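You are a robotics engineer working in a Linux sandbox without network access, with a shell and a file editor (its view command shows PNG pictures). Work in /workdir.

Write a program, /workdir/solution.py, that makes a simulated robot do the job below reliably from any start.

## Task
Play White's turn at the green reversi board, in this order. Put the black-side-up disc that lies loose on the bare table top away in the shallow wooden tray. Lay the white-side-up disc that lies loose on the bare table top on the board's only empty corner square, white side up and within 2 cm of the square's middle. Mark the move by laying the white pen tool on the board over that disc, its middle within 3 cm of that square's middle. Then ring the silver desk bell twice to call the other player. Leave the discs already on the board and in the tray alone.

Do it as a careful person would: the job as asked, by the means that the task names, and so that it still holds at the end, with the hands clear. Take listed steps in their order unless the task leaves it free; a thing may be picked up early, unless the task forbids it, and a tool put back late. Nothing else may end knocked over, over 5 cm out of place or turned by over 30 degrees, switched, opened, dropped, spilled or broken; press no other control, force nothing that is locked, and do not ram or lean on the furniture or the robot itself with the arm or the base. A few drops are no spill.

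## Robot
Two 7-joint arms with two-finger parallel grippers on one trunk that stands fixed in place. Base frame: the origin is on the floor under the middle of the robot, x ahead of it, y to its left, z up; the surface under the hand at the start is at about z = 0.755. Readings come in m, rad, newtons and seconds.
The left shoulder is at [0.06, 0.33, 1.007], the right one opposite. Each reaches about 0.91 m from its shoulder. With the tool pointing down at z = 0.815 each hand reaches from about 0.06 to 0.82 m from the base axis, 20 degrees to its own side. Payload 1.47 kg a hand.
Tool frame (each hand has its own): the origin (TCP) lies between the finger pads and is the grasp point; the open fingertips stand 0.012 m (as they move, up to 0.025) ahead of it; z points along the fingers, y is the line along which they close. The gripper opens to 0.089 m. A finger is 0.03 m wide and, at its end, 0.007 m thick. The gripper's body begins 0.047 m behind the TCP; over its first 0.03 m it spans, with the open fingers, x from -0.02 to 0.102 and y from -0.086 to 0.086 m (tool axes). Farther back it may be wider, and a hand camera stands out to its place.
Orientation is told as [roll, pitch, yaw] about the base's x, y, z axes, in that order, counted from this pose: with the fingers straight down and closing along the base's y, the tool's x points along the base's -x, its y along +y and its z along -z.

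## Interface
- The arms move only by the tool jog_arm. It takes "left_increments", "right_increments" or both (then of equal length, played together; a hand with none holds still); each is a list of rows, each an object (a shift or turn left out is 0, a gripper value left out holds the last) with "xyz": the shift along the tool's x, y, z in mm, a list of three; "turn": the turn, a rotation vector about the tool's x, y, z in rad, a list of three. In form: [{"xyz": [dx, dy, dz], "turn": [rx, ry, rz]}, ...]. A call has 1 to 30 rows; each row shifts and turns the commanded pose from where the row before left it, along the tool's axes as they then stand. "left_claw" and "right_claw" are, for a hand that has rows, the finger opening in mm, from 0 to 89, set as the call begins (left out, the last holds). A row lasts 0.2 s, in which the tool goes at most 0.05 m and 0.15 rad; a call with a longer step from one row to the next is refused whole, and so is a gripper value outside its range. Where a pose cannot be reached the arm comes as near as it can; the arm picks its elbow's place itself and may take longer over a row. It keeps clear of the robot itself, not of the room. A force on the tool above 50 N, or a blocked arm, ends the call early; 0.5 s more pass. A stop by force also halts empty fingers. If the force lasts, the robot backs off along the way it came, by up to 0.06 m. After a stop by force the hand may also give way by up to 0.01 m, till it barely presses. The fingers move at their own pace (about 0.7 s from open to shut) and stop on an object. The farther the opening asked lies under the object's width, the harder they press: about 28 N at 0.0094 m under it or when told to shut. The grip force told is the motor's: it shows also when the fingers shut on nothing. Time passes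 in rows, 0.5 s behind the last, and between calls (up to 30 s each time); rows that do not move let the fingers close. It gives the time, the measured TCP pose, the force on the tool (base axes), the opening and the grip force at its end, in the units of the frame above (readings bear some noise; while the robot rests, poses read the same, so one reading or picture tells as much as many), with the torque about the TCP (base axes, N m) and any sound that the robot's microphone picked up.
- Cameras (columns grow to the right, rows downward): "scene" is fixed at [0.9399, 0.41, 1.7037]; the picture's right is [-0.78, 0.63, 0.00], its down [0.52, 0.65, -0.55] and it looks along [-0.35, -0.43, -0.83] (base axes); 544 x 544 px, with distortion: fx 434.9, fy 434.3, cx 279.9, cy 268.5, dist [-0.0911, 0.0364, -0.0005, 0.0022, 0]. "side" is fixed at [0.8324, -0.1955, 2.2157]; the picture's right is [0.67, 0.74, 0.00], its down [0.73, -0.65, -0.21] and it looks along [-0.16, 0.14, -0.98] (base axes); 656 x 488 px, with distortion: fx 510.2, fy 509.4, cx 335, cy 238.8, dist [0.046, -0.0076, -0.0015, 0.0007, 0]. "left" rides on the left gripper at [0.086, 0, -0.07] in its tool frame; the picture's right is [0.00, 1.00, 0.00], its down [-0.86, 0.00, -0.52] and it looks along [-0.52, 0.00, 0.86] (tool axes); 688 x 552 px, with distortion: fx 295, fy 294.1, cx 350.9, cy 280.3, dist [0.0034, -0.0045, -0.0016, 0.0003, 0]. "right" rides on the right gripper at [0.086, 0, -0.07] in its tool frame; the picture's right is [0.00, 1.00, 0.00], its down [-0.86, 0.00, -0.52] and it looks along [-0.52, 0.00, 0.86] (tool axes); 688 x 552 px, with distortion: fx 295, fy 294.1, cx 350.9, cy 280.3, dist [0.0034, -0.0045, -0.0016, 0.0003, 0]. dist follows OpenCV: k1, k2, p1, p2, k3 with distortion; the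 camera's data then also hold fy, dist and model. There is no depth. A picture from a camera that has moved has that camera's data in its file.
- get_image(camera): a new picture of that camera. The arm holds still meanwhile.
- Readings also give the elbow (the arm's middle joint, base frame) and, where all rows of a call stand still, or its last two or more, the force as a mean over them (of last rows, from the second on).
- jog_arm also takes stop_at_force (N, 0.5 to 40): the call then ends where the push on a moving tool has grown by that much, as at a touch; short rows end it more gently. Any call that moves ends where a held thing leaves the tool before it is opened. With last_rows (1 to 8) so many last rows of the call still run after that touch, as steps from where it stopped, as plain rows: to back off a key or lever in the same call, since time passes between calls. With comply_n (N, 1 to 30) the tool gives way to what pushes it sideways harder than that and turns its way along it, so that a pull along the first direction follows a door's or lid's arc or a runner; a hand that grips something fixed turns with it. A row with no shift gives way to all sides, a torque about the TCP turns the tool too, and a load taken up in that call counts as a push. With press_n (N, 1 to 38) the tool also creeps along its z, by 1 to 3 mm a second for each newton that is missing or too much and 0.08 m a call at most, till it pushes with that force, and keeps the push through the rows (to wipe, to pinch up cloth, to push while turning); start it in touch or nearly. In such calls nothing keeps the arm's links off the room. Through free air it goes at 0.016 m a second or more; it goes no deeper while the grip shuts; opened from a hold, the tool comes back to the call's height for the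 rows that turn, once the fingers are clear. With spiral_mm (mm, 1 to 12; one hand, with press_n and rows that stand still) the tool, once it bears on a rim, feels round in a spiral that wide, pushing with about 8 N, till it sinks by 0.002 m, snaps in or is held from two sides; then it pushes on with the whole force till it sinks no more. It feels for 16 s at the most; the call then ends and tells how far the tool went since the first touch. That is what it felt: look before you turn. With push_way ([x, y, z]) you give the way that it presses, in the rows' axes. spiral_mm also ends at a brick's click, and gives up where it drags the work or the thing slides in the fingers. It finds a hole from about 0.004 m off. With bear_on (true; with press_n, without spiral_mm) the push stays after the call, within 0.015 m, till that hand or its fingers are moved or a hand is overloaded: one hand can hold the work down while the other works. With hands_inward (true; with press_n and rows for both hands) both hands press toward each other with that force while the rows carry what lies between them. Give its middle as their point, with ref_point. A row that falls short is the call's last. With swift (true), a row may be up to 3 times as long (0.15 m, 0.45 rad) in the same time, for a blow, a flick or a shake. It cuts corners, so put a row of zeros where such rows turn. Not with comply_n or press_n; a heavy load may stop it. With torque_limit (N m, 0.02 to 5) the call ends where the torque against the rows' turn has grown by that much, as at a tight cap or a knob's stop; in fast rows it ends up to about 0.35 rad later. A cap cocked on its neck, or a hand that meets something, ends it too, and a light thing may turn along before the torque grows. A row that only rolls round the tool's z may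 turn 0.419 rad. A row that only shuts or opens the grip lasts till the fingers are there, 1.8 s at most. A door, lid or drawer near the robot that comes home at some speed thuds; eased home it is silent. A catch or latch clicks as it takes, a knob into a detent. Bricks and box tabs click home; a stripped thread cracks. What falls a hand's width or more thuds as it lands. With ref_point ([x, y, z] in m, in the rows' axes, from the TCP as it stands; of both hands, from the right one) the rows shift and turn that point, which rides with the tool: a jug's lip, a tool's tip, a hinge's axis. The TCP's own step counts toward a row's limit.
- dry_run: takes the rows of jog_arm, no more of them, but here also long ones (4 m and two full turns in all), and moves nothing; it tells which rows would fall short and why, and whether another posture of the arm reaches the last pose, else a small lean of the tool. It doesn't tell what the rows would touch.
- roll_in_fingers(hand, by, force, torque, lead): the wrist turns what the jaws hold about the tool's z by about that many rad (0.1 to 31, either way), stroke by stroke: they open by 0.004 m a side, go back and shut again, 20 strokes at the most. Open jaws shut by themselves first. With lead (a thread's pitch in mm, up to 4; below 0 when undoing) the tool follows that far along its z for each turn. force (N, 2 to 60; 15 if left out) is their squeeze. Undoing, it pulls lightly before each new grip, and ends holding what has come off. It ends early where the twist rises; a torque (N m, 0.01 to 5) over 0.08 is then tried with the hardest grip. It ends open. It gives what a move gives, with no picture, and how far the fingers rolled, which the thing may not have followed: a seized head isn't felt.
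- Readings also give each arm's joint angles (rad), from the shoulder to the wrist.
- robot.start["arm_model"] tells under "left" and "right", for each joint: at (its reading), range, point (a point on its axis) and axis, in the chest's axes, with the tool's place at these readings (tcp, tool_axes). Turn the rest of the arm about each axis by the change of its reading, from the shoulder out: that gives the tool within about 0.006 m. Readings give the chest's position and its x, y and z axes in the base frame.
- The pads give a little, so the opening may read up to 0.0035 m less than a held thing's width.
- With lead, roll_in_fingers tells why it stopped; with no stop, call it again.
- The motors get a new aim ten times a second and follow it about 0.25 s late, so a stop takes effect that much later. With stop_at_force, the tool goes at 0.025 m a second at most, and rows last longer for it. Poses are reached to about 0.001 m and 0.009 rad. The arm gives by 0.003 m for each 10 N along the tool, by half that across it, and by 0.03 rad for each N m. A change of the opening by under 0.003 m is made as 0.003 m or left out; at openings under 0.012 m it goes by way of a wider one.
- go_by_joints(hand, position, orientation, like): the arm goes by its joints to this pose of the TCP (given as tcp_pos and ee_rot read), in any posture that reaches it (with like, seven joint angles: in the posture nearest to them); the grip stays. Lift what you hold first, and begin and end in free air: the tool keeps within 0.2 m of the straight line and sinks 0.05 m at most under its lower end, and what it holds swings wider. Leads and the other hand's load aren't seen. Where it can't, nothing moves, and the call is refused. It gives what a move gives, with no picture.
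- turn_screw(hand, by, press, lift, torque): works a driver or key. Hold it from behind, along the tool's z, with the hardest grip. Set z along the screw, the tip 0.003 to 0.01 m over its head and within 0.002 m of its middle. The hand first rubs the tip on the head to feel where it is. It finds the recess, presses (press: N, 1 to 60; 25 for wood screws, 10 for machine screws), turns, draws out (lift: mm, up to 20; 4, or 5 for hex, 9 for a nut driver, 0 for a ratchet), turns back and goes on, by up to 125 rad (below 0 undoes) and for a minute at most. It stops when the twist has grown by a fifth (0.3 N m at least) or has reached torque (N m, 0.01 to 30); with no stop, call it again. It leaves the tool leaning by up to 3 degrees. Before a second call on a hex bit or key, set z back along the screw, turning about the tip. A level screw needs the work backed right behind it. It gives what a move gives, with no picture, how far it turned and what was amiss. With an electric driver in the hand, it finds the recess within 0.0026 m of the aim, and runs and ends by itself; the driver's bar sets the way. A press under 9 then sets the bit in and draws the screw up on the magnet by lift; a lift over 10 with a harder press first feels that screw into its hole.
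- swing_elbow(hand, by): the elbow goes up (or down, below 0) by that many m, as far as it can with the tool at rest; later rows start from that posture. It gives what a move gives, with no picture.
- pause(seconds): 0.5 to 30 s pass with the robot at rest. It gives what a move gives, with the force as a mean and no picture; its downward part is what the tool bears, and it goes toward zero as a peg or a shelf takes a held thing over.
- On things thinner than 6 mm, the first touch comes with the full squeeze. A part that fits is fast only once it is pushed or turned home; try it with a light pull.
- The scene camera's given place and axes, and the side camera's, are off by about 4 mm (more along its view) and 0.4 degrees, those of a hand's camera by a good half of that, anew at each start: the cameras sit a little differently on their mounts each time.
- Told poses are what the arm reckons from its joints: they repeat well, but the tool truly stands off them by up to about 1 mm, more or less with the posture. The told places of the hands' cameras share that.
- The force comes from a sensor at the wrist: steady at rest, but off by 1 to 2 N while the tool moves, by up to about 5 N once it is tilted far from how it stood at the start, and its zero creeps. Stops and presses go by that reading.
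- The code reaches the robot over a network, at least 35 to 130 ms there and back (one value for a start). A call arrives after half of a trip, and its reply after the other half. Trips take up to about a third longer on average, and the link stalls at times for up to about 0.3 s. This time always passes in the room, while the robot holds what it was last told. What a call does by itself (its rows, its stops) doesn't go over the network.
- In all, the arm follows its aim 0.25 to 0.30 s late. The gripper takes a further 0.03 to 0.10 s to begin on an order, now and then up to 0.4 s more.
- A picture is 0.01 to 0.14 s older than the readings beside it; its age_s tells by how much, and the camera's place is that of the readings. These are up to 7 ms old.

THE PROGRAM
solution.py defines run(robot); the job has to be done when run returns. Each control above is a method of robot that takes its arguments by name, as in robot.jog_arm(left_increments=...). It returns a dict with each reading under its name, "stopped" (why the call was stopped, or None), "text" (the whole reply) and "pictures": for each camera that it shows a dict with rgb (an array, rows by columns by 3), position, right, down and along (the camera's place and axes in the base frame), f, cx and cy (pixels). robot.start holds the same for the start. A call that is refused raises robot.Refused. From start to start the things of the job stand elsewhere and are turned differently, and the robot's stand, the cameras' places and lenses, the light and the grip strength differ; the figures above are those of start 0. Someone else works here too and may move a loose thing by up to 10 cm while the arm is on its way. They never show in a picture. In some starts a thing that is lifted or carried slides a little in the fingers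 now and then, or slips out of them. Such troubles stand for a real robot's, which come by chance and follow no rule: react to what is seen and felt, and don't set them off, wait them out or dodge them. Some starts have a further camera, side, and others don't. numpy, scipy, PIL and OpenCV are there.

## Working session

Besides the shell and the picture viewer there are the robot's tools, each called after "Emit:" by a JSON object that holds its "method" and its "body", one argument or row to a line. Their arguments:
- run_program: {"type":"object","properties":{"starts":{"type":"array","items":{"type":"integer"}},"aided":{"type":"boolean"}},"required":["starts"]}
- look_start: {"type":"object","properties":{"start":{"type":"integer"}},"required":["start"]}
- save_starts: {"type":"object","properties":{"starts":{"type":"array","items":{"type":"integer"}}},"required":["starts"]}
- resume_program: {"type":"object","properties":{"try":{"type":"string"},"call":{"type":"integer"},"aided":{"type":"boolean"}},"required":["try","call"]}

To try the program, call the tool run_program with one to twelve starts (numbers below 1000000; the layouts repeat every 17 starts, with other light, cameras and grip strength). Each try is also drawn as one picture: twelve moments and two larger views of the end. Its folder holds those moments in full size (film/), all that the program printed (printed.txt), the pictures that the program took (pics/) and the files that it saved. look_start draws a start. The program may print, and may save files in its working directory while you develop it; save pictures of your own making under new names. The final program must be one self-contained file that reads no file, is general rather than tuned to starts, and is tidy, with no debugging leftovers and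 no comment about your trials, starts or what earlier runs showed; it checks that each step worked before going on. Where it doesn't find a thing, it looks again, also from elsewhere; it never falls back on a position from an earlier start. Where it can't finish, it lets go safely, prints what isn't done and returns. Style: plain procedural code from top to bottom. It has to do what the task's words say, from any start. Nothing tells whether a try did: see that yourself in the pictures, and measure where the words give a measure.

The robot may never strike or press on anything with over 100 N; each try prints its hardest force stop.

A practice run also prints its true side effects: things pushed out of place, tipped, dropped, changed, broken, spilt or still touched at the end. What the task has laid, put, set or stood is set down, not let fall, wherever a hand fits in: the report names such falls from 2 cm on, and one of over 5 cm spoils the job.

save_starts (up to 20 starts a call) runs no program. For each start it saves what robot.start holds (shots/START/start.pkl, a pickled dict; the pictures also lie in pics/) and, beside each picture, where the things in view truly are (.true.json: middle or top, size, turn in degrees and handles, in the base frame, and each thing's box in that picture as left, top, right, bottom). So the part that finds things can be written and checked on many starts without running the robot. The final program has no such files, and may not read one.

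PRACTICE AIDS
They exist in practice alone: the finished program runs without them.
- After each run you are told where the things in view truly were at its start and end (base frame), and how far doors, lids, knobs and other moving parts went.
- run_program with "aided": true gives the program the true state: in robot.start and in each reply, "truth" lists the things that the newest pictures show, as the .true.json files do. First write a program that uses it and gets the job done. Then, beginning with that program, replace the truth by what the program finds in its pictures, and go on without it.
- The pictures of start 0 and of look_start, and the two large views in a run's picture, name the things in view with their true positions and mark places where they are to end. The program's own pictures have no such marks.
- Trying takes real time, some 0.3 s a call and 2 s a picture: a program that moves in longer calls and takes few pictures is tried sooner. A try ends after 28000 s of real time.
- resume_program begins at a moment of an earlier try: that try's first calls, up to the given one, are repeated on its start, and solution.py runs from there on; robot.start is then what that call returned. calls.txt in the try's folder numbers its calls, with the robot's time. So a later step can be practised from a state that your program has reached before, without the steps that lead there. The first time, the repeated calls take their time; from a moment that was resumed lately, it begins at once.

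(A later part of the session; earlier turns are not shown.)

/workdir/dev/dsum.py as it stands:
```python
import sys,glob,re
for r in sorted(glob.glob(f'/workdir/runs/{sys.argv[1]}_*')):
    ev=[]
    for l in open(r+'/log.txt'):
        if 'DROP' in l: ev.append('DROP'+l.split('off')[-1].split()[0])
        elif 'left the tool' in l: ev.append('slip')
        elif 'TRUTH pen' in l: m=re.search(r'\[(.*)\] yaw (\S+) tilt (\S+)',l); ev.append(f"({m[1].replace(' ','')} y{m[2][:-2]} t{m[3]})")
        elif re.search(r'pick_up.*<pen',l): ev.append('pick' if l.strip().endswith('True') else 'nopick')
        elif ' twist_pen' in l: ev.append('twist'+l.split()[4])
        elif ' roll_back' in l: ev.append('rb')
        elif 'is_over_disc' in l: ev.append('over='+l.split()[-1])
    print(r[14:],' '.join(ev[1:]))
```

Emit:
{"method": "run_program", "body": {
  "starts": [172,173,174,175,176,177,178,179],
  "aided": true
}}

```text
start 172: the program ran to its end; ended at 292 s after 213 calls; force stops 0; side effects: none; picture: runs/039_start172/film.png
truly, at the start (base frame, m): reversi disc middle [0.349, 0.104, 0.728], turned -145.0 degrees; disc tray top [0.545, 0.2, 0.729], turned -90.0 degrees; reversi disc middle [0.39, 0.05, 0.728], turned -90.0 degrees; board square a eight top [0.603, -0.053, 0.778], turned -90.0 degrees; pen tool middle [0.315, -0.026, 0.73], turned -90.0 degrees; reversi board middle [0.75, -0.2, 0.769], turned -90.0 degrees; bell plunger middle [0.74, 0.17, 0.783], slid to -0.0 (shut 0.0, open 0.005); reversi disc middle [0.602, -0.139, 0.781], turned 78.0 degrees; reversi disc middle [0.601, -0.178, 0.781], turned -171.0 degrees; reversi disc middle [0.529, 0.2, 0.733], turned -40.0 degrees; reversi disc middle [0.604, -0.22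, 0.781], turned -60.0 degrees; reversi disc middle [0.643, -0.136, 0.781], turned -70.0 degrees; reversi disc middle [0.563, 0.25, 0.733], turned -90.0 degrees; reversi disc middle [0.645, -0.093, 0.781], turned 179.0 degrees; disc tray middle [0.545, 0.2, 0.733], turned -90.0 degrees; reversi disc middle [0.644, -0.18, 0.781], turned 41.0 degrees
truly, at the end (base frame, m): reversi disc middle [0.569, 0.199, 0.733], turned -143.0 degrees; disc tray top [0.545, 0.2, 0.729], turned -90.0 degrees; reversi disc middle [0.608, -0.053, 0.781], turned -90.0 degrees; board square a eight top [0.603, -0.053, 0.778], turned -90.0 degrees; pen tool middle [0.597, -0.051, 0.79], turned 0.0 degrees; reversi board middle [0.75, -0.2, 0.769], turned -90.0 degrees; bell plunger middle [0.741, 0.17, 0.783], slid to -0.0 (shut 0.0, open 0.005); hand gel cap middle [0.508, -0.58, 0.805], turned -70.0 degrees; hand gel bottle middle [0.508, -0.58, 0.764], turned -70.0 degrees; tablet middle [0.608, -0.606, 0.801], turned -118.0 degrees; tablet stand middle [0.609, -0.607, 0.775], turned -118.0 degrees; reversi disc middle [0.605, -0.349, 0.781], turned 88.0 degrees; black clock key middle [0.352, -0.846, 0.779], slid to -0.0 (shut 0.0, open 0.004); reversi disc middle [0.604, -0.304, 0.781], turned 51.0 degrees; reversi disc middle [0.646, -0.349, 0.781], turned -77.0 degrees; reversi disc middle [0.601, -0.263, 0.781], turned -23.0 degrees
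truly, parts that move: bell plunger slides from 0 (shut) to 5 (open) mm: -0 at the start, -0 to 4.9 on the way, -0 at the end; zero key slides from 0 (shut) to 2 (open) mm: -0 at the start, -0 to -0 on the way, -0 at the end; count key slides from 0 (shut) to 3 (open) mm: -0 at the start, -0 to -0 on the way, -0 at the end; black clock key slides from 0 (shut) to 4 (open) mm: -0 at the start, -0 to -0 on the way, -0 at the end
White's turn is played.

start 173: the program ran to its end; ended at 215 s after 161 calls; force stops 0; side effects: none; picture: runs/039_start173/film.png
truly, at the start (base frame, m): reversi disc middle [0.312, 0.094, 0.728], turned 158.0 degrees; disc tray top [0.545, 0.15, 0.729], turned -90.0 degrees; reversi disc middle [0.39, 0.0, 0.728], turned -90.0 degrees; board square a eight top [0.603, -0.103, 0.778], turned -90.0 degrees; pen tool middle [0.294, -0.071, 0.73], turned -90.0 degrees; reversi board middle [0.75, -0.25, 0.769], turned -90.0 degrees; bell plunger middle [0.74, 0.12, 0.783], slid to -0.0 (shut 0.0, open 0.005); reversi disc middle [0.563, 0.2, 0.733], turned -90.0 degrees; reversi disc middle [0.529, 0.15, 0.733], turned -40.0 degrees; disc tray middle [0.545, 0.15, 0.733], turned -90.0 degrees; reversi disc middle [0.562, 0.1, 0.733], turned 10.0 degrees; reversi disc middle [0.602, -0.189, 0.781], turned 78.0 degrees; reversi disc middle [0.601, -0.228, 0.781], turned -171.0 degrees; reversi disc middle [0.645, -0.143, 0.781], turned 179.0 degrees; reversi disc middle [0.643, -0.186, 0.781], turned -70.0 degrees; reversi disc middle [0.604, -0.27, 0.781], turned -60.0 degrees
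truly, at the end (base frame, m): reversi disc middle [0.568, 0.151, 0.733], turned 158.0 degrees; disc tray top [0.545, 0.15, 0.729], turned -90.0 degrees; reversi disc middle [0.61, -0.102, 0.781], turned -90.0 degrees; board square a eight top [0.603, -0.103, 0.778], turned -90.0 degrees; pen tool middle [0.596, -0.099, 0.79], turned 1.0 degrees; reversi board middle [0.75, -0.25, 0.769], turned -90.0 degrees; bell plunger middle [0.741, 0.12, 0.783], slid to -0.0 (shut 0.0, open 0.005); hand gel cap middle [0.508, -0.63, 0.805], turned -70.0 degrees; hand gel bottle middle [0.508, -0.63, 0.764], turned -70.0 degrees; tablet middle [0.608, -0.656, 0.801], turned -118.0 degrees; reversi disc middle [0.605, -0.399, 0.781], turned 88.0 degrees; reversi disc middle [0.604, -0.354, 0.781], turned 51.0 degrees; tablet stand middle [0.609, -0.657, 0.775], turned -118.0 degrees; reversi disc middle [0.646, -0.399, 0.781], turned -77.0 degrees; reversi disc middle [0.601, -0.313, 0.781], turned -23.0 degrees; reversi disc middle [0.645, -0.357, 0.781], turned 14.0 degrees
truly, parts that move: bell plunger slides from 0 (shut) to 5 (open) mm: -0 at the start, -0 to 4.9 on the way, -0 at the end; zero key slides from 0 (shut) to 2 (open) mm: -0 at the start, -0 to -0 on the way, -0 at the end; count key slides from 0 (shut) to 3 (open) mm: -0 at the start, -0 to -0 on the way, -0 at the end
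White's turn is played.

start 174: the program ran to its end; ended at 222 s after 173 calls; force stops 0; side effects: none; picture: runs/039_start174/film.png
truly, at the start (base frame, m): reversi disc middle [0.371, 0.109, 0.728], turned -50.0 degrees; disc tray top [0.595, 0.15, 0.729], turned -90.0 degrees; reversi disc middle [0.464, 0.026, 0.728], turned 43.0 degrees; board square a eight top [0.653, -0.103, 0.778], turned -90.0 degrees; pen tool middle [0.344, -0.071, 0.73], turned -90.0 degrees; reversi board middle [0.8, -0.25, 0.769], turned -90.0 degrees; bell plunger middle [0.79, 0.12, 0.783], slid to -0.0 (shut 0.0, open 0.005); reversi disc middle [0.651, -0.228, 0.781], turned -171.0 degrees; reversi disc middle [0.652, -0.189, 0.781], turned 78.0 degrees; reversi disc middle [0.654, -0.271, 0.781], turned -60.0 degrees; reversi disc middle [0.651, -0.313, 0.781], turned -23.0 degrees; reversi disc middle [0.694, -0.23, 0.781], turned 41.0 degrees; reversi disc middle [0.693, -0.187, 0.781], turned -70.0 degrees; reversi disc middle [0.695, -0.269, 0.781], turned 115.0 degrees; reversi disc middle [0.653, -0.354, 0.781], turned 51.0 degrees; reversi disc middle [0.695, -0.143, 0.781], turned 179.0 degrees
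truly, at the end (base frame, m): reversi disc middle [0.617, 0.152, 0.733], turned -51.0 degrees; disc tray top [0.595, 0.15, 0.729], turned -90.0 degrees; reversi disc middle [0.66, -0.103, 0.781], turned 43.0 degrees; board square a eight top [0.653, -0.103, 0.778], turned -90.0 degrees; pen tool middle [0.645, -0.099, 0.79], turned 2.0 degrees; reversi board middle [0.8, -0.25, 0.769], turned -90.0 degrees; bell plunger middle [0.791, 0.12, 0.783], slid to -0.0 (shut 0.0, open 0.005); hand gel cap middle [0.558, -0.63, 0.805], turned -70.0 degrees; hand gel bottle middle [0.558, -0.63, 0.764], turned -70.0 degrees; tablet middle [0.658, -0.657, 0.801], turned -118.0 degrees; reversi disc middle [0.655, -0.399, 0.781], turned 88.0 degrees; reversi disc middle [0.653, -0.354, 0.781], turned 51.0 degrees; tablet stand middle [0.658, -0.657, 0.775], turned -118.0 degrees; reversi disc middle [0.651, -0.313, 0.781], turned -23.0 degrees; reversi disc middle [0.696, -0.4, 0.781], turned -77.0 degrees; reversi disc middle [0.695, -0.357, 0.781], turned 14.0 degrees
truly, parts that move: bell plunger slides from 0 (shut) to 5 (open) mm: -0 at the start, -0 to 4.7 on the way, -0 at the end; zero key slides from 0 (shut) to 2 (open) mm: -0 at the start, -0 to -0 on the way, -0 at the end; count key slides from 0 (shut) to 3 (open) mm: -0 at the start, -0 to -0 on the way, -0 at the end
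White's turn is played.

start 175: the program ran to its end; ended at 234 s after 183 calls; force stops 0; side effects: none; picture: runs/039_start175/film.png
truly, at the start (base frame, m): reversi disc middle [0.448, 0.172, 0.728], turned -108.0 degrees; disc tray top [0.595, 0.2, 0.729], turned -90.0 degrees; reversi disc middle [0.443, 0.027, 0.728], turned -19.0 degrees; board square a eight top [0.653, -0.053, 0.778], turned -90.0 degrees; pen tool middle [0.372, -0.011, 0.73], turned -90.0 degrees; reversi board middle [0.8, -0.2, 0.769], turned -90.0 degrees; bell plunger middle [0.79, 0.17, 0.783], slid to -0.0 (shut 0.0, open 0.005); reversi disc middle [0.652, -0.139, 0.781], turned 78.0 degrees; reversi disc middle [0.651, -0.178, 0.781], turned -171.0 degrees; reversi disc middle [0.695, -0.093, 0.781], turned 179.0 degrees; reversi disc middle [0.693, -0.137, 0.781], turned -70.0 degrees; reversi disc middle [0.654, -0.221, 0.781], turned -60.0 degrees; reversi disc middle [0.694, -0.18, 0.781], turned 41.0 degrees; reversi disc middle [0.651, -0.263, 0.781], turned -23.0 degrees; reversi disc middle [0.695, -0.219, 0.781], turned 115.0 degrees; reversi disc middle [0.737, -0.136, 0.781], turned 142.0 degrees
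truly, at the end (base frame, m): reversi disc middle [0.617, 0.199, 0.733], turned -110.0 degrees; disc tray top [0.595, 0.2, 0.729], turned -90.0 degrees; reversi disc middle [0.659, -0.052, 0.781], turned -20.0 degrees; board square a eight top [0.653, -0.053, 0.778], turned -90.0 degrees; pen tool middle [0.649, -0.05, 0.79], turned 0.0 degrees; reversi board middle [0.8, -0.2, 0.769], turned -90.0 degrees; bell plunger middle [0.791, 0.17, 0.783], slid to -0.0 (shut 0.0, open 0.005); hand gel cap middle [0.558, -0.58, 0.805], turned -70.0 degrees; hand gel bottle middle [0.558, -0.58, 0.764], turned -70.0 degrees; tablet middle [0.658, -0.607, 0.801], turned -118.0 degrees; black clock key middle [0.402, -0.846, 0.779], slid to -0.0 (shut 0.0, open 0.004); tablet stand middle [0.658, -0.607, 0.775], turned -118.0 degrees; reversi disc middle [0.655, -0.349, 0.781], turned 88.0 degrees; clock pause key middle [0.411, -0.887, 0.778], slid to -0.0 (shut 0.0, open 0.002); clock power switch middle [0.385, -0.895, 0.781], slid to 0.0 (shut 0.0, open 0.018); reversi disc middle [0.653, -0.304, 0.781], turned 51.0 degrees
truly, parts that move: bell plunger slides from 0 (shut) to 5 (open) mm: -0 at the start, -0 to 4.8 on the way, -0 at the end; black clock key slides from 0 (shut) to 4 (open) mm: -0 at the start, -0 to -0 on the way, -0 at the end; clock pause key slides from 0 (shut) to 2 (open) mm: -0 at the start, -0 to -0 on the way, -0 at the end; clock power switch slides from 0 (shut) to 18 (open) mm: 0 at the start, 0 to 0 on the way, 0 at the end; zero key slides from 0 (shut) to 2 (open) mm: -0 at the start, -0 to -0 on the way, -0 at the end; count key slides from 0 (shut) to 3 (open) mm: -0 at the start, -0 to -0 on the way, -0 at the end
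White's turn is played.

start 176: the program ran to its end; ended at 255 s after 212 calls; force stops 0; side effects: pen tool tipped; pen tool was dropped, not set down; pen tool was let fall 8 cm into its place; picture: runs/039_start176/film.png
truly, at the start (base frame, m): reversi disc middle [0.377, 0.124, 0.728], turned 132.0 degrees; disc tray top [0.595, 0.15, 0.729], turned -90.0 degrees; reversi disc middle [0.44, 0.0, 0.728], turned -90.0 degrees; board square a eight top [0.653, -0.103, 0.778], turned -90.0 degrees; pen tool middle [0.323, -0.063, 0.73], turned -90.0 degrees; reversi board middle [0.8, -0.25, 0.769], turned -90.0 degrees; bell plunger middle [0.79, 0.12, 0.783], slid to -0.0 (shut 0.0, open 0.005); reversi disc middle [0.579, 0.15, 0.733], turned -40.0 degrees; reversi disc middle [0.652, -0.189, 0.781], turned 78.0 degrees; reversi disc middle [0.651, -0.228, 0.781], turned -171.0 degrees; disc tray middle [0.595, 0.15, 0.733], turned -90.0 degrees; reversi disc middle [0.613, 0.2, 0.733], turned -90.0 degrees; reversi disc middle [0.654, -0.271, 0.781], turned -60.0 degrees; reversi disc middle [0.612, 0.1, 0.733], turned 10.0 degrees; reversi disc middle [0.693, -0.187, 0.781], turned -70.0 degrees; reversi disc middle [0.695, -0.143, 0.781], turned 179.0 degrees
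truly, at the end (base frame, m): reversi disc middle [0.618, 0.149, 0.733], turned 132.0 degrees; disc tray top [0.595, 0.15, 0.729], turned -90.0 degrees; reversi disc middle [0.659, -0.099, 0.781], turned -6.0 degrees; board square a eight top [0.653, -0.103, 0.778], turned -90.0 degrees; pen tool middle [0.508, -0.094, 0.749], turned -63.0 degrees; reversi board middle [0.8, -0.25, 0.769], turned -90.0 degrees; bell plunger middle [0.79, 0.12, 0.783], slid to -0.0 (shut 0.0, open 0.005); hand gel cap middle [0.558, -0.63, 0.805], turned -70.0 degrees; hand gel bottle middle [0.558, -0.63, 0.764], turned -70.0 degrees; tablet middle [0.658, -0.657, 0.801], turned -118.0 degrees; reversi disc middle [0.655, -0.399, 0.781], turned 88.0 degrees; reversi disc middle [0.653, -0.354, 0.781], turned 51.0 degrees; tablet stand middle [0.658, -0.657, 0.775], turned -118.0 degrees; reversi disc middle [0.651, -0.313, 0.781], turned -23.0 degrees; reversi disc middle [0.696, -0.4, 0.781], turned -77.0 degrees; black clock key middle [0.402, -0.896, 0.779], slid to -0.0 (shut 0.0, open 0.004)
truly, parts that move: bell plunger slides from 0 (shut) to 5 (open) mm: -0 at the start, -0 to -0 on the way, -0 at the end; black clock key slides from 0 (shut) to 4 (open) mm: -0 at the start, -0 to -0 on the way, -0 at the end; zero key slides from 0 (shut) to 2 (open) mm: -0 at the start, -0 to -0 on the way, -0 at the end; count key slides from 0 (shut) to 3 (open) mm: -0 at the start, -0 to -0 on the way, -0 at the end
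Stopped: the pen tool did not get to its place. Not done: lay the pen tool over the white disc; ring the bell twice.

start 177: the program ran to its end; ended at 230 s after 175 calls; force stops 0; side effects: none; picture: runs/039_start177/film.png
truly, at the start (base frame, m): reversi disc middle [0.39, 0.11, 0.728], turned -90.0 degrees; disc tray top [0.545, 0.15, 0.729], turned -90.0 degrees; reversi disc middle [0.425, 0.032, 0.728], turned -82.0 degrees; board square a eight top [0.603, -0.103, 0.778], turned -90.0 degrees; pen tool middle [0.353, -0.051, 0.73], turned -90.0 degrees; reversi board middle [0.75, -0.25, 0.769], turned -90.0 degrees; bell plunger middle [0.74, 0.12, 0.783], slid to -0.0 (shut 0.0, open 0.005); reversi disc middle [0.602, -0.189, 0.781], turned 78.0 degrees; reversi disc middle [0.601, -0.228, 0.781], turned -171.0 degrees; reversi disc middle [0.645, -0.143, 0.781], turned 179.0 degrees; reversi disc middle [0.643, -0.187, 0.781], turned -70.0 degrees; reversi disc middle [0.604, -0.271, 0.781], turned -60.0 degrees; reversi disc middle [0.644, -0.23, 0.781], turned 41.0 degrees; reversi disc middle [0.601, -0.313, 0.781], turned -23.0 degrees; reversi disc middle [0.645, -0.269, 0.781], turned 115.0 degrees; reversi disc middle [0.687, -0.186, 0.781], turned 142.0 degrees
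truly, at the end (base frame, m): reversi disc middle [0.568, 0.147, 0.733], turned -90.0 degrees; disc tray top [0.545, 0.15, 0.729], turned -90.0 degrees; reversi disc middle [0.608, -0.103, 0.781], turned -82.0 degrees; board square a eight top [0.603, -0.103, 0.778], turned -90.0 degrees; pen tool middle [0.601, -0.099, 0.79], turned 1.0 degrees; reversi board middle [0.75, -0.25, 0.769], turned -90.0 degrees; bell plunger middle [0.74, 0.12, 0.783], slid to -0.0 (shut 0.0, open 0.005); hand gel cap middle [0.508, -0.63, 0.805], turned -70.0 degrees; hand gel bottle middle [0.508, -0.63, 0.764], turned -70.0 degrees; tablet middle [0.608, -0.657, 0.801], turned -118.0 degrees; reversi disc middle [0.605, -0.399, 0.781], turned 88.0 degrees; reversi disc middle [0.603, -0.354, 0.781], turned 51.0 degrees; tablet stand middle [0.608, -0.657, 0.775], turned -118.0 degrees; reversi disc middle [0.646, -0.4, 0.781], turned -77.0 degrees; reversi disc middle [0.601, -0.313, 0.781], turned -23.0 degrees; reversi disc middle [0.645, -0.357, 0.781], turned 14.0 degrees
truly, parts that move: bell plunger slides from 0 (shut) to 5 (open) mm: -0 at the start, -0 to 4.9 on the way, -0 at the end; zero key slides from 0 (shut) to 2 (open) mm: -0 at the start, -0 to -0 on the way, -0 at the end; count key slides from 0 (shut) to 3 (open) mm: -0 at the start, -0 to -0 on the way, -0 at the end
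White's turn is played.

start 178: the program ran to its end; ended at 283 s after 238 calls; force stops 0; side effects: pen tool tipped; picture: runs/039_start178/film.png
truly, at the start (base frame, m): reversi disc middle [0.353, 0.021, 0.728], turned -146.0 degrees; disc tray top [0.545, 0.1, 0.729], turned -90.0 degrees; reversi disc middle [0.415, -0.051, 0.728], turned -136.0 degrees; board square a eight top [0.603, -0.153, 0.778], turned -90.0 degrees; pen tool middle [0.338, -0.113, 0.73], turned -90.0 degrees; reversi board middle [0.75, -0.3, 0.769], turned -90.0 degrees; bell plunger middle [0.74, 0.07, 0.783], slid to -0.0 (shut 0.0, open 0.005); reversi disc middle [0.602, -0.239, 0.781], turned 78.0 degrees; reversi disc middle [0.529, 0.1, 0.733], turned -40.0 degrees; reversi disc middle [0.601, -0.278, 0.781], turned -171.0 degrees; reversi disc middle [0.563, 0.15, 0.733], turned -90.0 degrees; disc tray middle [0.545, 0.1, 0.733], turned -90.0 degrees; reversi disc middle [0.645, -0.193, 0.781], turned 179.0 degrees; reversi disc middle [0.643, -0.237, 0.781], turned -70.0 degrees; reversi disc middle [0.604, -0.321, 0.781], turned -60.0 degrees; reversi disc middle [0.644, -0.28, 0.781], turned 41.0 degrees
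truly, at the end (base frame, m): reversi disc middle [0.568, 0.098, 0.733], turned -146.0 degrees; disc tray top [0.545, 0.1, 0.729], turned -90.0 degrees; reversi disc middle [0.608, -0.154, 0.781], turned -136.0 degrees; board square a eight top [0.603, -0.153, 0.778], turned -90.0 degrees; pen tool middle [0.439, -0.151, 0.751], turned -1.0 degrees; reversi board middle [0.75, -0.3, 0.769], turned -90.0 degrees; bell plunger middle [0.74, 0.07, 0.783], slid to -0.0 (shut 0.0, open 0.005); hand gel cap middle [0.508, -0.68, 0.805], turned -70.0 degrees; hand gel bottle middle [0.508, -0.68, 0.764], turned -70.0 degrees; reversi disc middle [0.605, -0.449, 0.781], turned 88.0 degrees; reversi disc middle [0.603, -0.404, 0.781], turned 51.0 degrees; reversi disc middle [0.601, -0.363, 0.781], turned -23.0 degrees; tablet middle [0.608, -0.707, 0.801], turned -118.0 degrees; reversi disc middle [0.646, -0.45, 0.781], turned -77.0 degrees; reversi disc middle [0.645, -0.407, 0.781], turned 14.0 degrees; reversi disc middle [0.604, -0.321, 0.781], turned -60.0 degrees
truly, parts that move: bell plunger slides from 0 (shut) to 5 (open) mm: -0 at the start, -0 to -0 on the way, -0 at the end; zero key slides from 0 (shut) to 2 (open) mm: -0 at the start, -0 to -0 on the way, -0 at the end; count key slides from 0 (shut) to 3 (open) mm: -0 at the start, -0 to -0 on the way, -0 at the end
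Stopped: the pen tool did not get to its place. Not done: lay the pen tool over the white disc; ring the bell twice.

start 179: the program ran to its end; ended at 230 s after 177 calls; force stops 0; side effects: none; picture: runs/039_start179/film.png
truly, at the start (base frame, m): reversi disc middle [0.328, 0.127, 0.728], turned 163.0 degrees; disc tray top [0.545, 0.15, 0.729], turned -90.0 degrees; reversi disc middle [0.406, 0.021, 0.728], turned 176.0 degrees; board square a eight top [0.603, -0.103, 0.778], turned -90.0 degrees; pen tool middle [0.257, -0.073, 0.73], turned -90.0 degrees; reversi board middle [0.75, -0.25, 0.769], turned -90.0 degrees; bell plunger middle [0.74, 0.12, 0.783], slid to -0.0 (shut 0.0, open 0.005); reversi disc middle [0.602, -0.189, 0.781], turned 78.0 degrees; reversi disc middle [0.601, -0.228, 0.781], turned -171.0 degrees; reversi disc middle [0.604, -0.271, 0.781], turned -60.0 degrees; reversi disc middle [0.643, -0.187, 0.781], turned -70.0 degrees; reversi disc middle [0.645, -0.143, 0.781], turned 179.0 degrees; reversi disc middle [0.644, -0.23, 0.781], turned 41.0 degrees; reversi disc middle [0.601, -0.313, 0.781], turned -23.0 degrees; reversi disc middle [0.645, -0.269, 0.781], turned 115.0 degrees; reversi disc middle [0.687, -0.186, 0.781], turned 142.0 degrees
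truly, at the end (base frame, m): reversi disc middle [0.568, 0.151, 0.733], turned 161.0 degrees; disc tray top [0.545, 0.15, 0.729], turned -90.0 degrees; reversi disc middle [0.61, -0.105, 0.781], turned 176.0 degrees; board square a eight top [0.603, -0.103, 0.778], turned -90.0 degrees; pen tool middle [0.598, -0.1, 0.79], turned 0.0 degrees; reversi board middle [0.75, -0.25, 0.769], turned -90.0 degrees; bell plunger middle [0.741, 0.12, 0.783], slid to -0.0 (shut 0.0, open 0.005); hand gel cap middle [0.508, -0.63, 0.805], turned -70.0 degrees; hand gel bottle middle [0.508, -0.63, 0.764], turned -70.0 degrees; tablet middle [0.608, -0.657, 0.801], turned -118.0 degrees; reversi disc middle [0.605, -0.399, 0.781], turned 88.0 degrees; reversi disc middle [0.603, -0.354, 0.781], turned 51.0 degrees; tablet volume minus key middle [0.632, -0.703, 0.839], slid to -0.0 (shut 0.0, open 0.001); tablet volume plus key middle [0.623, -0.719, 0.839], slid to -0.0 (shut 0.0, open 0.001); tablet stand middle [0.608, -0.657, 0.775], turned -118.0 degrees; tablet power key middle [0.61, -0.742, 0.839], slid to -0.0 (shut 0.0, open 0.001)
truly, parts that move: bell plunger slides from 0 (shut) to 5 (open) mm: -0 at the start, -0 to 4.9 on the way, -0 at the end; tablet volume minus key slides from 0 (shut) to 1 (open) mm: -0 at the start, -0 to -0 on the way, -0 at the end; tablet volume plus key slides from 0 (shut) to 1 (open) mm: -0 at the start, -0 to -0 on the way, -0 at the end; tablet power key slides from 0 (shut) to 1 (open) mm: -0 at the start, -0 to -0 on the way, -0 at the end; zero key slides from 0 (shut) to 2 (open) mm: -0 at the start, -0 to -0 on the way, -0 at the end; count key slides from 0 (shut) to 3 (open) mm: -0 at the start, -0 to -0 on the way, -0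 at the end
White's turn is played.
```

```bash
cd /workdir && md5sum dev/main.py dev/main_v8.py solution.py && python dev/dsum.py 039 2>&1 | head -150
```

```text
0adbe83a88e7af20224f5e4ce711d6b3  dev/main.py
3fa2af215933ec439d9d616bb8e64feb  dev/main_v8.py
23a9cbb1cf5c2184a50b5a8fe3c8e064  solution.py
039_start172 pick DROP-0.066 (0.433,-0.052,0.746 y3 t14) pick DROP-0.0296 (0.429,-0.074,0.735 y-95 t90) pick (0.311,-0.027,0.735 y-90 t90) pick twist1 rb (0.315,-0.028,0.73 y-90 t0) pick slip (0.368,-0.044,0.73 y-28 t0) pick (0.597,-0.051,0.79 y0 t1) over=True
039_start173 pick DROP-0.0703 (0.434,-0.099,0.746 y0 t14) pick DROP-0.0575 (0.439,-0.099,0.747 y2 t15) pick (0.596,-0.099,0.79 y1 t1) over=True
039_start174 pick DROP-0.067 (0.488,-0.098,0.747 y0 t15) nopick pick DROP-0.0329 (0.511,-0.098,0.753 y-1 t20) nopick pick (0.645,-0.099,0.79 y2 t1) over=True
039_start175 pick DROP-0.0262 (0.514,-0.06,0.754 y-19 t21) nopick pick DROP-0.0232 (0.487,-0.045,0.73 y87 t0) pick (0.649,-0.05,0.79 y0 t1) over=True
039_start176 pick DROP-0.0364 (0.512,-0.1,0.753 y0 t21) nopick pick DROP-0.0347 (0.508,-0.094,0.749 y-63 t90) over=False over=False over=False over=False
039_start177 (0.298,-0.047,0.73 y-92 t0) nopick pick DROP-0.0659 (0.44,-0.1,0.747 y-1 t15) pick DROP-0.0718 (0.444,-0.095,0.749 y-1 t17) nopick pick (0.601,-0.099,0.79 y1 t1) over=True
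039_start178 pick DROP-0.0584 (0.44,-0.153,0.751 y0 t46) nopick nopick over=False nopick over=False nopick (0.439,-0.154,0.75 y1 t46) over=False nopick over=False nopick over=False nopick over=False nopick (0.439,-0.152,0.751 y0 t47) over=False nopick over=False
039_start179 pick DROP-0.0258 (0.426,-0.139,0.73 y-67 t0) pick DROP-0.0138 (0.436,-0.059,0.745 y39 t13) nopick pick (0.598,-0.1,0.79 y0 t1) over=True
```

```bash
cd /workdir && sed -n 1,420p dev/main.py
```

```text
"""Plays White's turn at the reversi board: black disc, white disc, pen tool, desk bell.

Things are spotted in top views made from the cameras' pictures, measured from straight
above with a hand's camera, and picked up and set down by touch. A thing is a dict with its
kind, its middle (on the surface that it lies on) and its yaw. A pose is the TCP's place
followed by roll, pitch and yaw. Lengths are in metres, angles in radians.
"""
import cv2
import numpy as np
from scipy import ndimage, optimize, special
from scipy.spatial.transform import Rotation

# The things.
DISC_RADIUS, DISC_THICK = 0.017, 0.0064
SQUARE, FELT_HALF, WELL_HALF, BOARD_HALF, STAND_HALF = 0.042, 0.171, 0.173, 0.196, 0.264
STAND_HEIGHT, FELT_HEIGHT, RIM_HEIGHT = 0.031, 0.0535, 0.0595
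TRAY_HALF, TRAY_INNER_HALF = np.array([0.080, 0.0475]), np.array([0.0755, 0.043])
TRAY_HEIGHT, TRAY_FLOOR = 0.018, 0.005
PEN_BODY_HALF, PEN_WIDTH, PEN_THICK = 0.047, 0.0125, 0.0114
PEN_BALANCE, PEN_MIDDLE, PEN_KNOB = 0.009, 0.0205, -0.021  # from the white body's middle toward the tip
BELL_RADIUS, BELL_DOME, BELL_HEIGHT = 0.0425, 0.045, 0.063
WIDTHS = {'black': 2 * DISC_RADIUS, 'white': 2 * DISC_RADIUS, 'pen': PEN_WIDTH}
OTHER_SIDE = {'black': 'white', 'white': 'black'}
NAMES = {'black': 'black disc', 'white': 'white disc', 'pen': 'pen tool', 'tray': 'tray',
         'bell': 'bell', 'board': "board's empty corner"}

# The robot.
SIDES = {'left': 1, 'right': -1}
SHOULDERS = {hand: np.array([0.06, 0.33 * side, 1.007]) for hand, side in SIDES.items()}
PARKING = {hand: np.array([0.34, 0.52 * side, 0.98]) for hand, side in SIDES.items()}
TOOL_DOWN = np.diag([-1.0, 1.0, -1.0])
FINGER_HALF_WIDTH, FINGER_THICK, WIDE_OPEN, CAMERA_BEHIND = 0.015, 0.007, 0.089, 0.086
REACH, WRIST_RANGE = 0.68, 2.6
CROSSING = 0.2  # how far past the middle a hand may work and stay clear of the parked other one
START_SURFACE = 0.755

# The way of working.
LOOK_HEIGHT, LOOK_AHEAD = 0.22, 0.06
GRASP_GAP, CARRY_GAP, RELEASE, TOUCH_FORCE = 0.008, 0.016, 0.005, 3
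WORKSPACE_MIDDLE, WORKSPACE_HALF = np.array([0.57, 0.0]), np.array([0.45, 0.66])
VANTAGE_POINTS = [(0.40, 0.0), (0.62, -0.2), (0.62, 0.2), (0.35, 0.3), (0.35, -0.3)]
MEETING_PLACE, MEETING_HEIGHT = (0.40, 0.0), 0.18
RUN_UP = 0.21  # from how far off the pen is carried lengthwise to its place
MOST_SWELL = 0.001
TRIES = 10

UP = np.array([0.0, 0.0, 1.0])


# ---------------------------------------------------------------- geometry

def heading(angle):
    """Level unit vector(s) at this angle from the base's x."""
    return np.stack([np.cos(angle), np.sin(angle), np.zeros_like(angle)], -1)


def about_z(angle):
    return Rotation.from_euler('z', angle).as_matrix()


def wrapped(angle):
    return (angle + np.pi) % (2 * np.pi) - np.pi


def at_height(point, z):
    return np.array([point[0], point[1], z])


def apart(a, b):
    """Distance between points, seen from above."""
    return np.hypot(a[..., 0] - b[..., 0], a[..., 1] - b[..., 1])


def local(thing, points):
    """Points in the axes of a thing."""
    return (points - thing['middle']) @ about_z(thing['yaw'])


def placed(thing, points):
    """Points that are given in the axes of a thing, in the base frame."""
    return thing['middle'] + np.asarray(points) @ about_z(thing['yaw']).T


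def within(thing, half, points):
    """Which points lie in a rectangle round a thing's middle."""
    return np.all(np.abs(local(thing, points)[..., :2]) < half, axis=-1)


def grid(middle, z, half, step, yaw=0.0):
    """Level lattice of points round a middle."""
    counts = np.round(np.broadcast_to(half, 2) / step)
    a, b = np.meshgrid(*[np.arange(-count, count + 1) * step for count in counts], indexing='ij')
    return at_height(middle, z) + a[..., None] * heading(yaw) + b[..., None] * heading(yaw + np.pi / 2)


def circle(radius, count):
    """Outline of a circle: points and outward normals."""
    normals = heading(np.arange(count) * 2 * np.pi / count)
    return radius * normals, normals


def rectangle(half, counts, span):
    """Outline of a rectangle, over that share of each side: points and outward normals."""
    points, normals = [], []
    for axis in (0, 1):
        for sign in (-1, 1):
            for share in ((np.arange(counts[axis]) + 0.5) / counts[axis] * 2 - 1) * span:
                normals.append(sign * np.eye(3)[axis])
                points.append(normals[-1] * half[axis] + np.eye(3)[1 - axis] * share * half[1 - axis])
    return np.array(points), np.array(normals)


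# ---------------------------------------------------------------- pictures

def project(view, points):
    """Columns and rows at which a camera sees points; far off the picture if it doesn't."""
    ray = points - view['position']
    depth = np.maximum(ray @ view['along'], 1e-3)
    x = np.clip(ray @ view['right'] / depth, -1.6, 1.6)
    y = np.clip(ray @ view['down'] / depth, -1.6, 1.6)
    k1, k2, p1, p2, k3 = view.get('dist', np.zeros(5))
    r2 = x * x + y * y
    gain = 1 + np.clip(r2 * (k1 + r2 * (k2 + r2 * k3)), -0.25, 0.25)
    column = view['cx'] + view['f'] * (x * gain + 2 * p1 * x * y + p2 * (r2 + 2 * x * x))
    row = view['cy'] + view.get('fy', view['f']) * (y * gain + p1 * (r2 + 2 * y * y) + 2 * p2 * x * y)
    return column, row


def on_level(view, point, z):
    """Where the line of sight through a point meets the level z."""
    ray = point - view['position']
    return at_height(view['position'] + ray * (z - view['position'][2]) / ray[2], z)


def make_view(picture, hidden):
    """A picture with the colour measures that the finders use; the `hidden` bodies are blanked."""
    view = dict(picture)
    for key in ('position', 'right', 'down', 'along'):
        view[key] = np.array(picture[key], float)
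    rgb = cv2.GaussianBlur(np.asarray(picture['rgb'], np.float32), (0, 0), 0.7)
    blank = np.zeros(rgb.shape[:2], np.uint8)
    for corners in hidden:
        if np.any((corners - view['position']) @ view['along'] > 0):
            pixels = np.stack(project(view, corners), -1).round().astype(np.int32)
            cv2.fillConvexPoly(blank, cv2.convexHull(pixels), 1)
    rgb[blank > 0] = np.nan
    red, green, blue = np.moveaxis(rgb + 12, -1, 0) / 267
    view['pale'] = np.log(blue / red)
    view['orange'] = -view['pale']
    view['felt'] = np.log(green / red * np.minimum(green / blue, 1))
    view['white'] = np.minimum(blue, 1.2 * red) ** 2 / red
    view['black'] = 1 - red
    view['dark'] = -np.minimum(red, 0.4)
    view['bright'] = green
    return view


def sample(view, measure, points):
    """A colour measure at points in space; NaN where they are out of sight."""
    column, row = (np.atleast_2d(c).astype(np.float32) for c in project(view, points))
    values = cv2.remap(np.ascontiguousarray(view[measure]), column, row, cv2.INTER_LINEAR,
                       borderMode=cv2.BORDER_CONSTANT, borderValue=np.nan)
    return values.reshape(points.shape[:-1])


def darkest(view, points):
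    """The 'black' measure round each point, so that thin dark lines count in full."""
    return np.fmax.reduce([sample(view, 'black', points + nudge) for nudge in circle(0.0012, 5)[0]])


def typical(values, share=0.5):
    """Quantile of the values that were in sight."""
    values = values[np.isfinite(values)]
    return float(np.quantile(values, share)) if values.size else np.nan


def shifted(top, offsets, step):
    """For each offset, what a top view shows that far from each of its cells."""
    cells = np.round(offsets[:, :2] / step).astype(int)
    pad = np.abs(cells).max()
    padded = np.pad(top, pad, constant_values=np.nan)
    rows, columns = top.shape
    return np.stack([padded[pad + i:pad + i + rows, pad + j:pad + j + columns] for i, j in cells])


def contrast(top, step, outline, inward, outward, share, yaw=0.0):
    """How much higher a top view is inside an outline than outside; that share may be weaker."""
    points, normals = (part @ about_z(yaw).T for part in outline)
    steps = shifted(top, points - inward * normals, step) - shifted(top, points + outward * normals, step)
    rank = int(share * len(points))
    return np.partition(np.nan_to_num(steps, nan=-1.0), rank, axis=0)[rank]


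def fit_outline(view, measure, outline, heights, thing, reach, free_height=False):
    """Slides an upright thing's outline onto the edges at which a colour measure falls outward.

    `heights` are those of the outline on the near and on the far side. The outline may also swell
    a little, as bright things do in a picture. Gives the thing anew, with the share of the outline
    that lies on a clear edge as its support.
    """
    middle, yaw = thing['middle'].copy(), thing['yaw']
    pixel = np.linalg.norm(middle - view['position']) / view['f']
    for reach in np.maximum(reach * np.array([1, 0.7, 0.45, 0.3, 0.2]), 3 * pixel):
        arms, normals = (part @ about_z(yaw).T for part in outline)
        points = middle + arms
        outward = ((points - view['position']) * normals).sum(1)
        points[:, 2] += np.where(outward < 0, *heights)
        steps = np.arange(-reach - 3 * pixel, reach + 3 * pixel, pixel / 4)
        profiles = sample(view, measure, points[:, None] + steps[:, None] * normals[:, None])
        falls = np.nan_to_num(-4 * ndimage.gaussian_filter1d(profiles, 2.5, axis=1, order=1))
        falls[:, np.abs(steps) > reach] = 0
        gaps, strength = steps[falls.argmax(1)], falls.max(1)
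        clear = strength > max(0.25 * np.quantile(strength, 0.6), 0.008)
        depth = view['position'][2] - middle[2]
        rates = np.column_stack([normals[:, :2], np.cross(arms, normals)[:, 2] / 0.1,
                                 outward / depth * free_height])
        weights = trust = clear * strength / (strength.mean() + 1e-9)
        swell = 0.0
        for spread in np.geomspace(reach, max(reach / 6, 0.5 * pixel), 6):
            change = np.linalg.solve(rates.T @ (weights[:, None] * rates) + 1e-3 * np.eye(4),
                                     rates.T @ (weights * (gaps - swell)))
            misses = gaps - rates @ change
            swell = np.clip(weights @ misses / (weights.sum() + 1e-9), -MOST_SWELL, MOST_SWELL)
            weights = trust / (1 + ((misses - swell) / spread) ** 2) ** 2
        if abs(change[3]) > 0.3 * depth:
            return dict(thing, support=0.0)
        middle += change[[0, 1, 3]]
        yaw += change[2] / 0.1
    return dict(thing, middle=middle, yaw=yaw, support=np.mean(clear & (np.abs(misses - swell) < 1.3 * pixel)))


# ---------------------------------------------------------------- the board

def square_middles(board):
    """The middles of the 8 by 8 squares; the board's x and y lead to the empty corner, the last."""
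    return grid(board['middle'], board['middle'][2], 3.5 * SQUARE, SQUARE / 2, board['yaw'])[::2, ::2]


def empty_squares(view, board):
    """For each square, whether its middle shows green."""
    spots = np.vstack([circle(0.005, 4)[0], circle(0.010, 8)[0]]) + DISC_THICK / 2 * UP
    felt = sample(view, 'felt', square_middles(board).reshape(-1, 1, 3) + spots)
    return (felt > 0.4).mean(1).reshape(8, 8) > 0.6


def felt_rectangle(view, z):
    """The largest green field as a view shows it on the level z: middle, yaw and side lengths."""
    step = 0.003
    points = grid(WORKSPACE_MIDDLE + [0.15, 0], z, WORKSPACE_HALF + [0.15, 0.1], step)
    green, bright = sample(view, 'felt', points) > 0.4, sample(view, 'bright', points)
    green = ndimage.binary_opening(green & (bright > 0.7 * typical(bright[green], 0.6)), np.ones((2, 2)))
    labels, count = ndimage.label(ndimage.maximum_filter(green, 11))
    if not count:
        return None
    largest = 1 + np.argmax(ndimage.sum(green, labels, np.arange(1, count + 1)))
    middle, sides, degrees = cv2.minAreaRect(points[green & (labels == largest)][:, :2].astype(np.float32))
    return at_height(middle, z), np.radians(degrees), np.array(sides) + step


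def spot_board(view):
    """The board, if a view shows its whole width in a dark rim, with one empty corner."""
    z = START_SURFACE
    for _ in range(3):
        found = felt_rectangle(view, z)
        if found is None or not 0.24 < found[2].mean() < 0.46:
            return None
        middle, yaw, sides = found
        middle = view['position'] + (middle - view['position']) * 2 * FELT_HALF / sides.mean()
        z = middle[2]
    board = {'kind': 'board', 'middle': middle, 'yaw': yaw}
    rim = placed(board, rectangle([(WELL_HALF + BOARD_HALF) / 2] * 2, (12, 12), 0.9)[0])
    corners = empty_squares(view, board)[[7, 0, 0, 7], [7, 7, 0, 0]]
    if np.ptp(sides) > 0.02 or not typical(sample(view, 'bright', rim), 0.7) < 0.35 or corners.sum() != 1:
        return None
    board['yaw'] += np.argmax(corners) * np.pi / 2
    return board


def measure_board(view, board):
    """The board anew, from the lines round its empty corner in a close view, or None."""
    pixel = (view['position'][2] - board['middle'][2]) / view['f']
    ridge = cv2.morphologyEx(np.nan_to_num(view['bright']), cv2.MORPH_BLACKHAT, np.ones((5, 5)))
    ridge *= ndimage.binary_erosion(view['felt'] > 0.4, iterations=2)
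    across, along = np.meshgrid(np.arange(-1, 4) * SQUARE, np.arange(-SQUARE, 4 * SQUARE, 0.003))
    lines = np.column_stack([across.ravel(), along.ravel(), np.zeros(along.size)])
    lines = np.vstack([lines, lines[:, [1, 0, 2]]])
    pivot = np.array([2.5 * SQUARE, 2.5 * SQUARE, 0])
    start = placed(board, pivot)
    ray = (view['position'] - start) / (view['position'][2] - start[2])

    def changed(change):
        yaw = board['yaw'] + change[3] / 0.1
        middle = start + [change[0], change[1], 0] + change[2] * 2 * ray - about_z(yaw) @ pivot
        return dict(board, middle=middle, yaw=yaw)

    def misfit(change):
        return -np.nan_to_num(sample(view, 'lines', placed(changed(change), lines))).mean()

    view = dict(view, lines=cv2.GaussianBlur(ridge, (0, 0), 0.002 / pixel))
    shifts = np.arange(-0.018, 0.0181, 0.003)
    best = min((np.array([x, y, z, 0.0]) for x in shifts for y in shifts for z in shifts[::2] * 0.8), key=misfit)
    for blur in (0.002, 0.0007):
        view['lines'] = cv2.GaussianBlur(ridge, (0, 0), blur / pixel)
        options = {'initial_simplex': np.vstack([best, best + blur * np.eye(4)]), 'xatol': 5e-5, 'fatol': 1}
        best = optimize.minimize(misfit, best, method='Nelder-Mead', options=options).x
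    board = changed(best)
    edge, normals = rectangle([FELT_HALF] * 2, (16, 16), 1.0)
    near = edge[:, :2].min(1) > 2 * SQUARE
    inside, outside = (sample(view, 'felt', placed(board, (edge + gap * normals)[near])) for gap in (-0.008, 0.012))
    sharp = misfit(best) < 2 * misfit(best + [0.006, 0.006, 0, 0])
    return board if sharp and typical(inside, 0.6) > 0.4 > typical(outside, 0.8) else None


# ---------------------------------------------------------------- spotting the other things

def disc_score(view, points, step, colour):
    """How much each cell looks like the middle of a disc with that side up (1: clearly)."""
    edge, points = circle(DISC_RADIUS, 16), points + 0.8 * DISC_THICK * UP
    score = contrast(sample(view, colour, points), step, edge, 0.006, 0.008, 0.2)
    if colour == 'black':  # its face may mirror a lamp, its edge stays dark
        score = np.maximum(score, contrast(darkest(view, points), step, edge, 0.001, 0.009, 0.2))
    return score / 0.3


def pen_score(view, points, step):
    """How much each cell looks like the middle of the pen's white body, and at what yaw."""
    top = sample(view, 'white', points + 0.7 * PEN_THICK * UP)
    sides, ends = rectangle([PEN_BODY_HALF, 0.0], (0, 6), 1.0), rectangle([0.04, 0.0], (1, 0), 0.0)
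    yaws = np.arange(24) * np.pi / 24
    scores = np.stack([np.minimum(contrast(top, step, sides, 0.0, 0.019, 0.1, yaw),
                                  contrast(top, step, ends, 0.0, 0.042, 0.0, yaw)) for yaw in yaws])
    return scores.max(0) / 0.2, yaws[scores.argmax(0)]


def tray_score(view, points, step):
    """How much each cell looks like the middle of the tray, and at what yaw."""
    top = sample(view, 'orange', points + 0.6 * TRAY_HEIGHT * UP)
    edge, yaws = rectangle(TRAY_HALF, (4, 6), 0.85), np.arange(18) * np.pi / 18
    scores = np.stack([contrast(top, step, edge, 0.009, 0.016, 0.15, yaw) for yaw in yaws])
    return scores.max(0) / 0.25, yaws[scores.argmax(0)]


def bell_score(view, points, step):
    """How much each cell looks like the bell: a black foot, a band that mirrors the table, a grey dome."""
    def ranked(measure, height, radius):
        ring = shifted(sample(view, measure, points + height * UP), circle(radius, 12)[0], step)
        return np.sort(np.nan_to_num(ring, nan=9.0), axis=0)

    foot = contrast(darkest(view, points + 0.004 * UP), step, circle(BELL_RADIUS, 24), 0.002, 0.012, 0.6)
    wood = ranked('pale', 0.0, BELL_RADIUS + 0.014)[3]
    band = ranked('pale', 0.02, BELL_RADIUS - 0.008)[3] - wood
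    dome = ranked('pale', BELL_DOME, 0.015) - wood
    blue = np.maximum(dome[10], ranked('pale', BELL_DOME, 0.028)[10] - wood)
    shine = ranked('bright', BELL_DOME, 0.015)[3]
    return np.min([foot / 0.25, (0.2 - band) / 0.15, dome[2] / 0.15, (0.95 - blue) / 0.2, shine / 0.15 - 1], axis=0)


def spot(kind, views, points, allowed):
    """Likely places of a thing among a lattice of points, by the votes of the views, the best first."""
    step = apart(points[0, 0], points[0, 1])
    votes, yaws, strongest = np.zeros((3, *points.shape[:2]))
    for view in views:
        if kind == 'pen':
            score, yaw = pen_score(view, points, step)
        elif kind == 'tray':
            score, yaw = tray_score(view, points, step)
        elif kind == 'bell':
            score, yaw = bell_score(view, points, step), 0.0
        else:
            score, yaw = disc_score(view, points, step, kind), 0.0
        score = np.tanh(np.maximum(score, 0))
        votes += ndimage.gaussian_filter(ndimage.maximum_filter(score, 5), 1) + 0.2 * score
        yaws, strongest = np.where(score > strongest, yaw, yaws), np.maximum(score, strongest)
    peaks = (votes == ndimage.maximum_filter(votes, 9)) & (votes > 0.25) & allowed
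    return [{'kind': kind, 'middle': points[peaks][i], 'yaw': yaws[peaks][i]} for i in np.argsort(-votes[peaks])]


# ---------------------------------------------------------------- measuring them from close by

def fit_disc(view, rough, squash=1.0):
    """Fits a disc's face, as a circle or squashed along the disc's x."""
    points, normals = circle(DISC_RADIUS, 48)
    normals = normals / [squash, 1, 1]
    outline = points * [squash, 1, 1], normals / np.linalg.norm(normals, axis=1, keepdims=True)
    fits = [fit_outline(view, measure, outline, (DISC_THICK / 2, DISC_THICK), rough, 0.008)
            for measure in (['dark', 'black'] if rough['kind'] == 'black' else ['white'])]
    return dict(max(fits, key=lambda fit: fit['support']), squash=squash)


def measure_disc(view, rough):
    """The disc from its outline, an oval if it leans, or None if no disc with that side up is there."""
    disc = fit_disc(view, rough)
    if disc['support'] < 0.68:
        ovals = [fit_disc(view, dict(rough, yaw=yaw), 0.78) for yaw in np.arange(4) * np.pi / 4]
        disc = max(ovals, key=lambda oval: oval['support'])
        if disc['support'] < 0.8:
            return None
    ring = circle(1.0, 24)[0] * [disc['squash'], 1, 1]
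    edge, face = (placed(disc, radius * ring + DISC_THICK * UP) for radius in (DISC_RADIUS - 0.0015, 0.012))
    dark_edge = typical(darkest(view, edge), 0.4) > np.clip(typical(sample(view, 'black', face)) + 0.1, 0.48, 0.65)
    if rough['kind'] == 'black':
        return disc if dark_edge else None
    return disc if not dark_edge and typical(sample(view, 'white', face), 0.2) > 0.4 else None


def pen_patch(view, pen, along, across, half):
    """The 'white' measure on a patch at a place on the pen's back."""
    middle = placed(pen, [along, across, 0.9 * PEN_THICK])
    return np.nan_to_num(sample(view, 'white', grid(middle, middle[2], half, 0.001, pen['yaw'])))


def measure_pen(view, rough):
    """The pen from the sides and ends of its white body, or None; its x leads to the tip.

    The body looks shorter if it leans and longer if it has rolled onto its side; a length that has
    been measured is kept. Toward the tip it goes on as a stub, on the left unless the pen has rolled.
    """
    pen = dict(rough)
    lengths = pen.get('length', 2 * PEN_BODY_HALF + 0.008 * np.arange(-1, 3))
    for reach in (0.009, 0.003):
```

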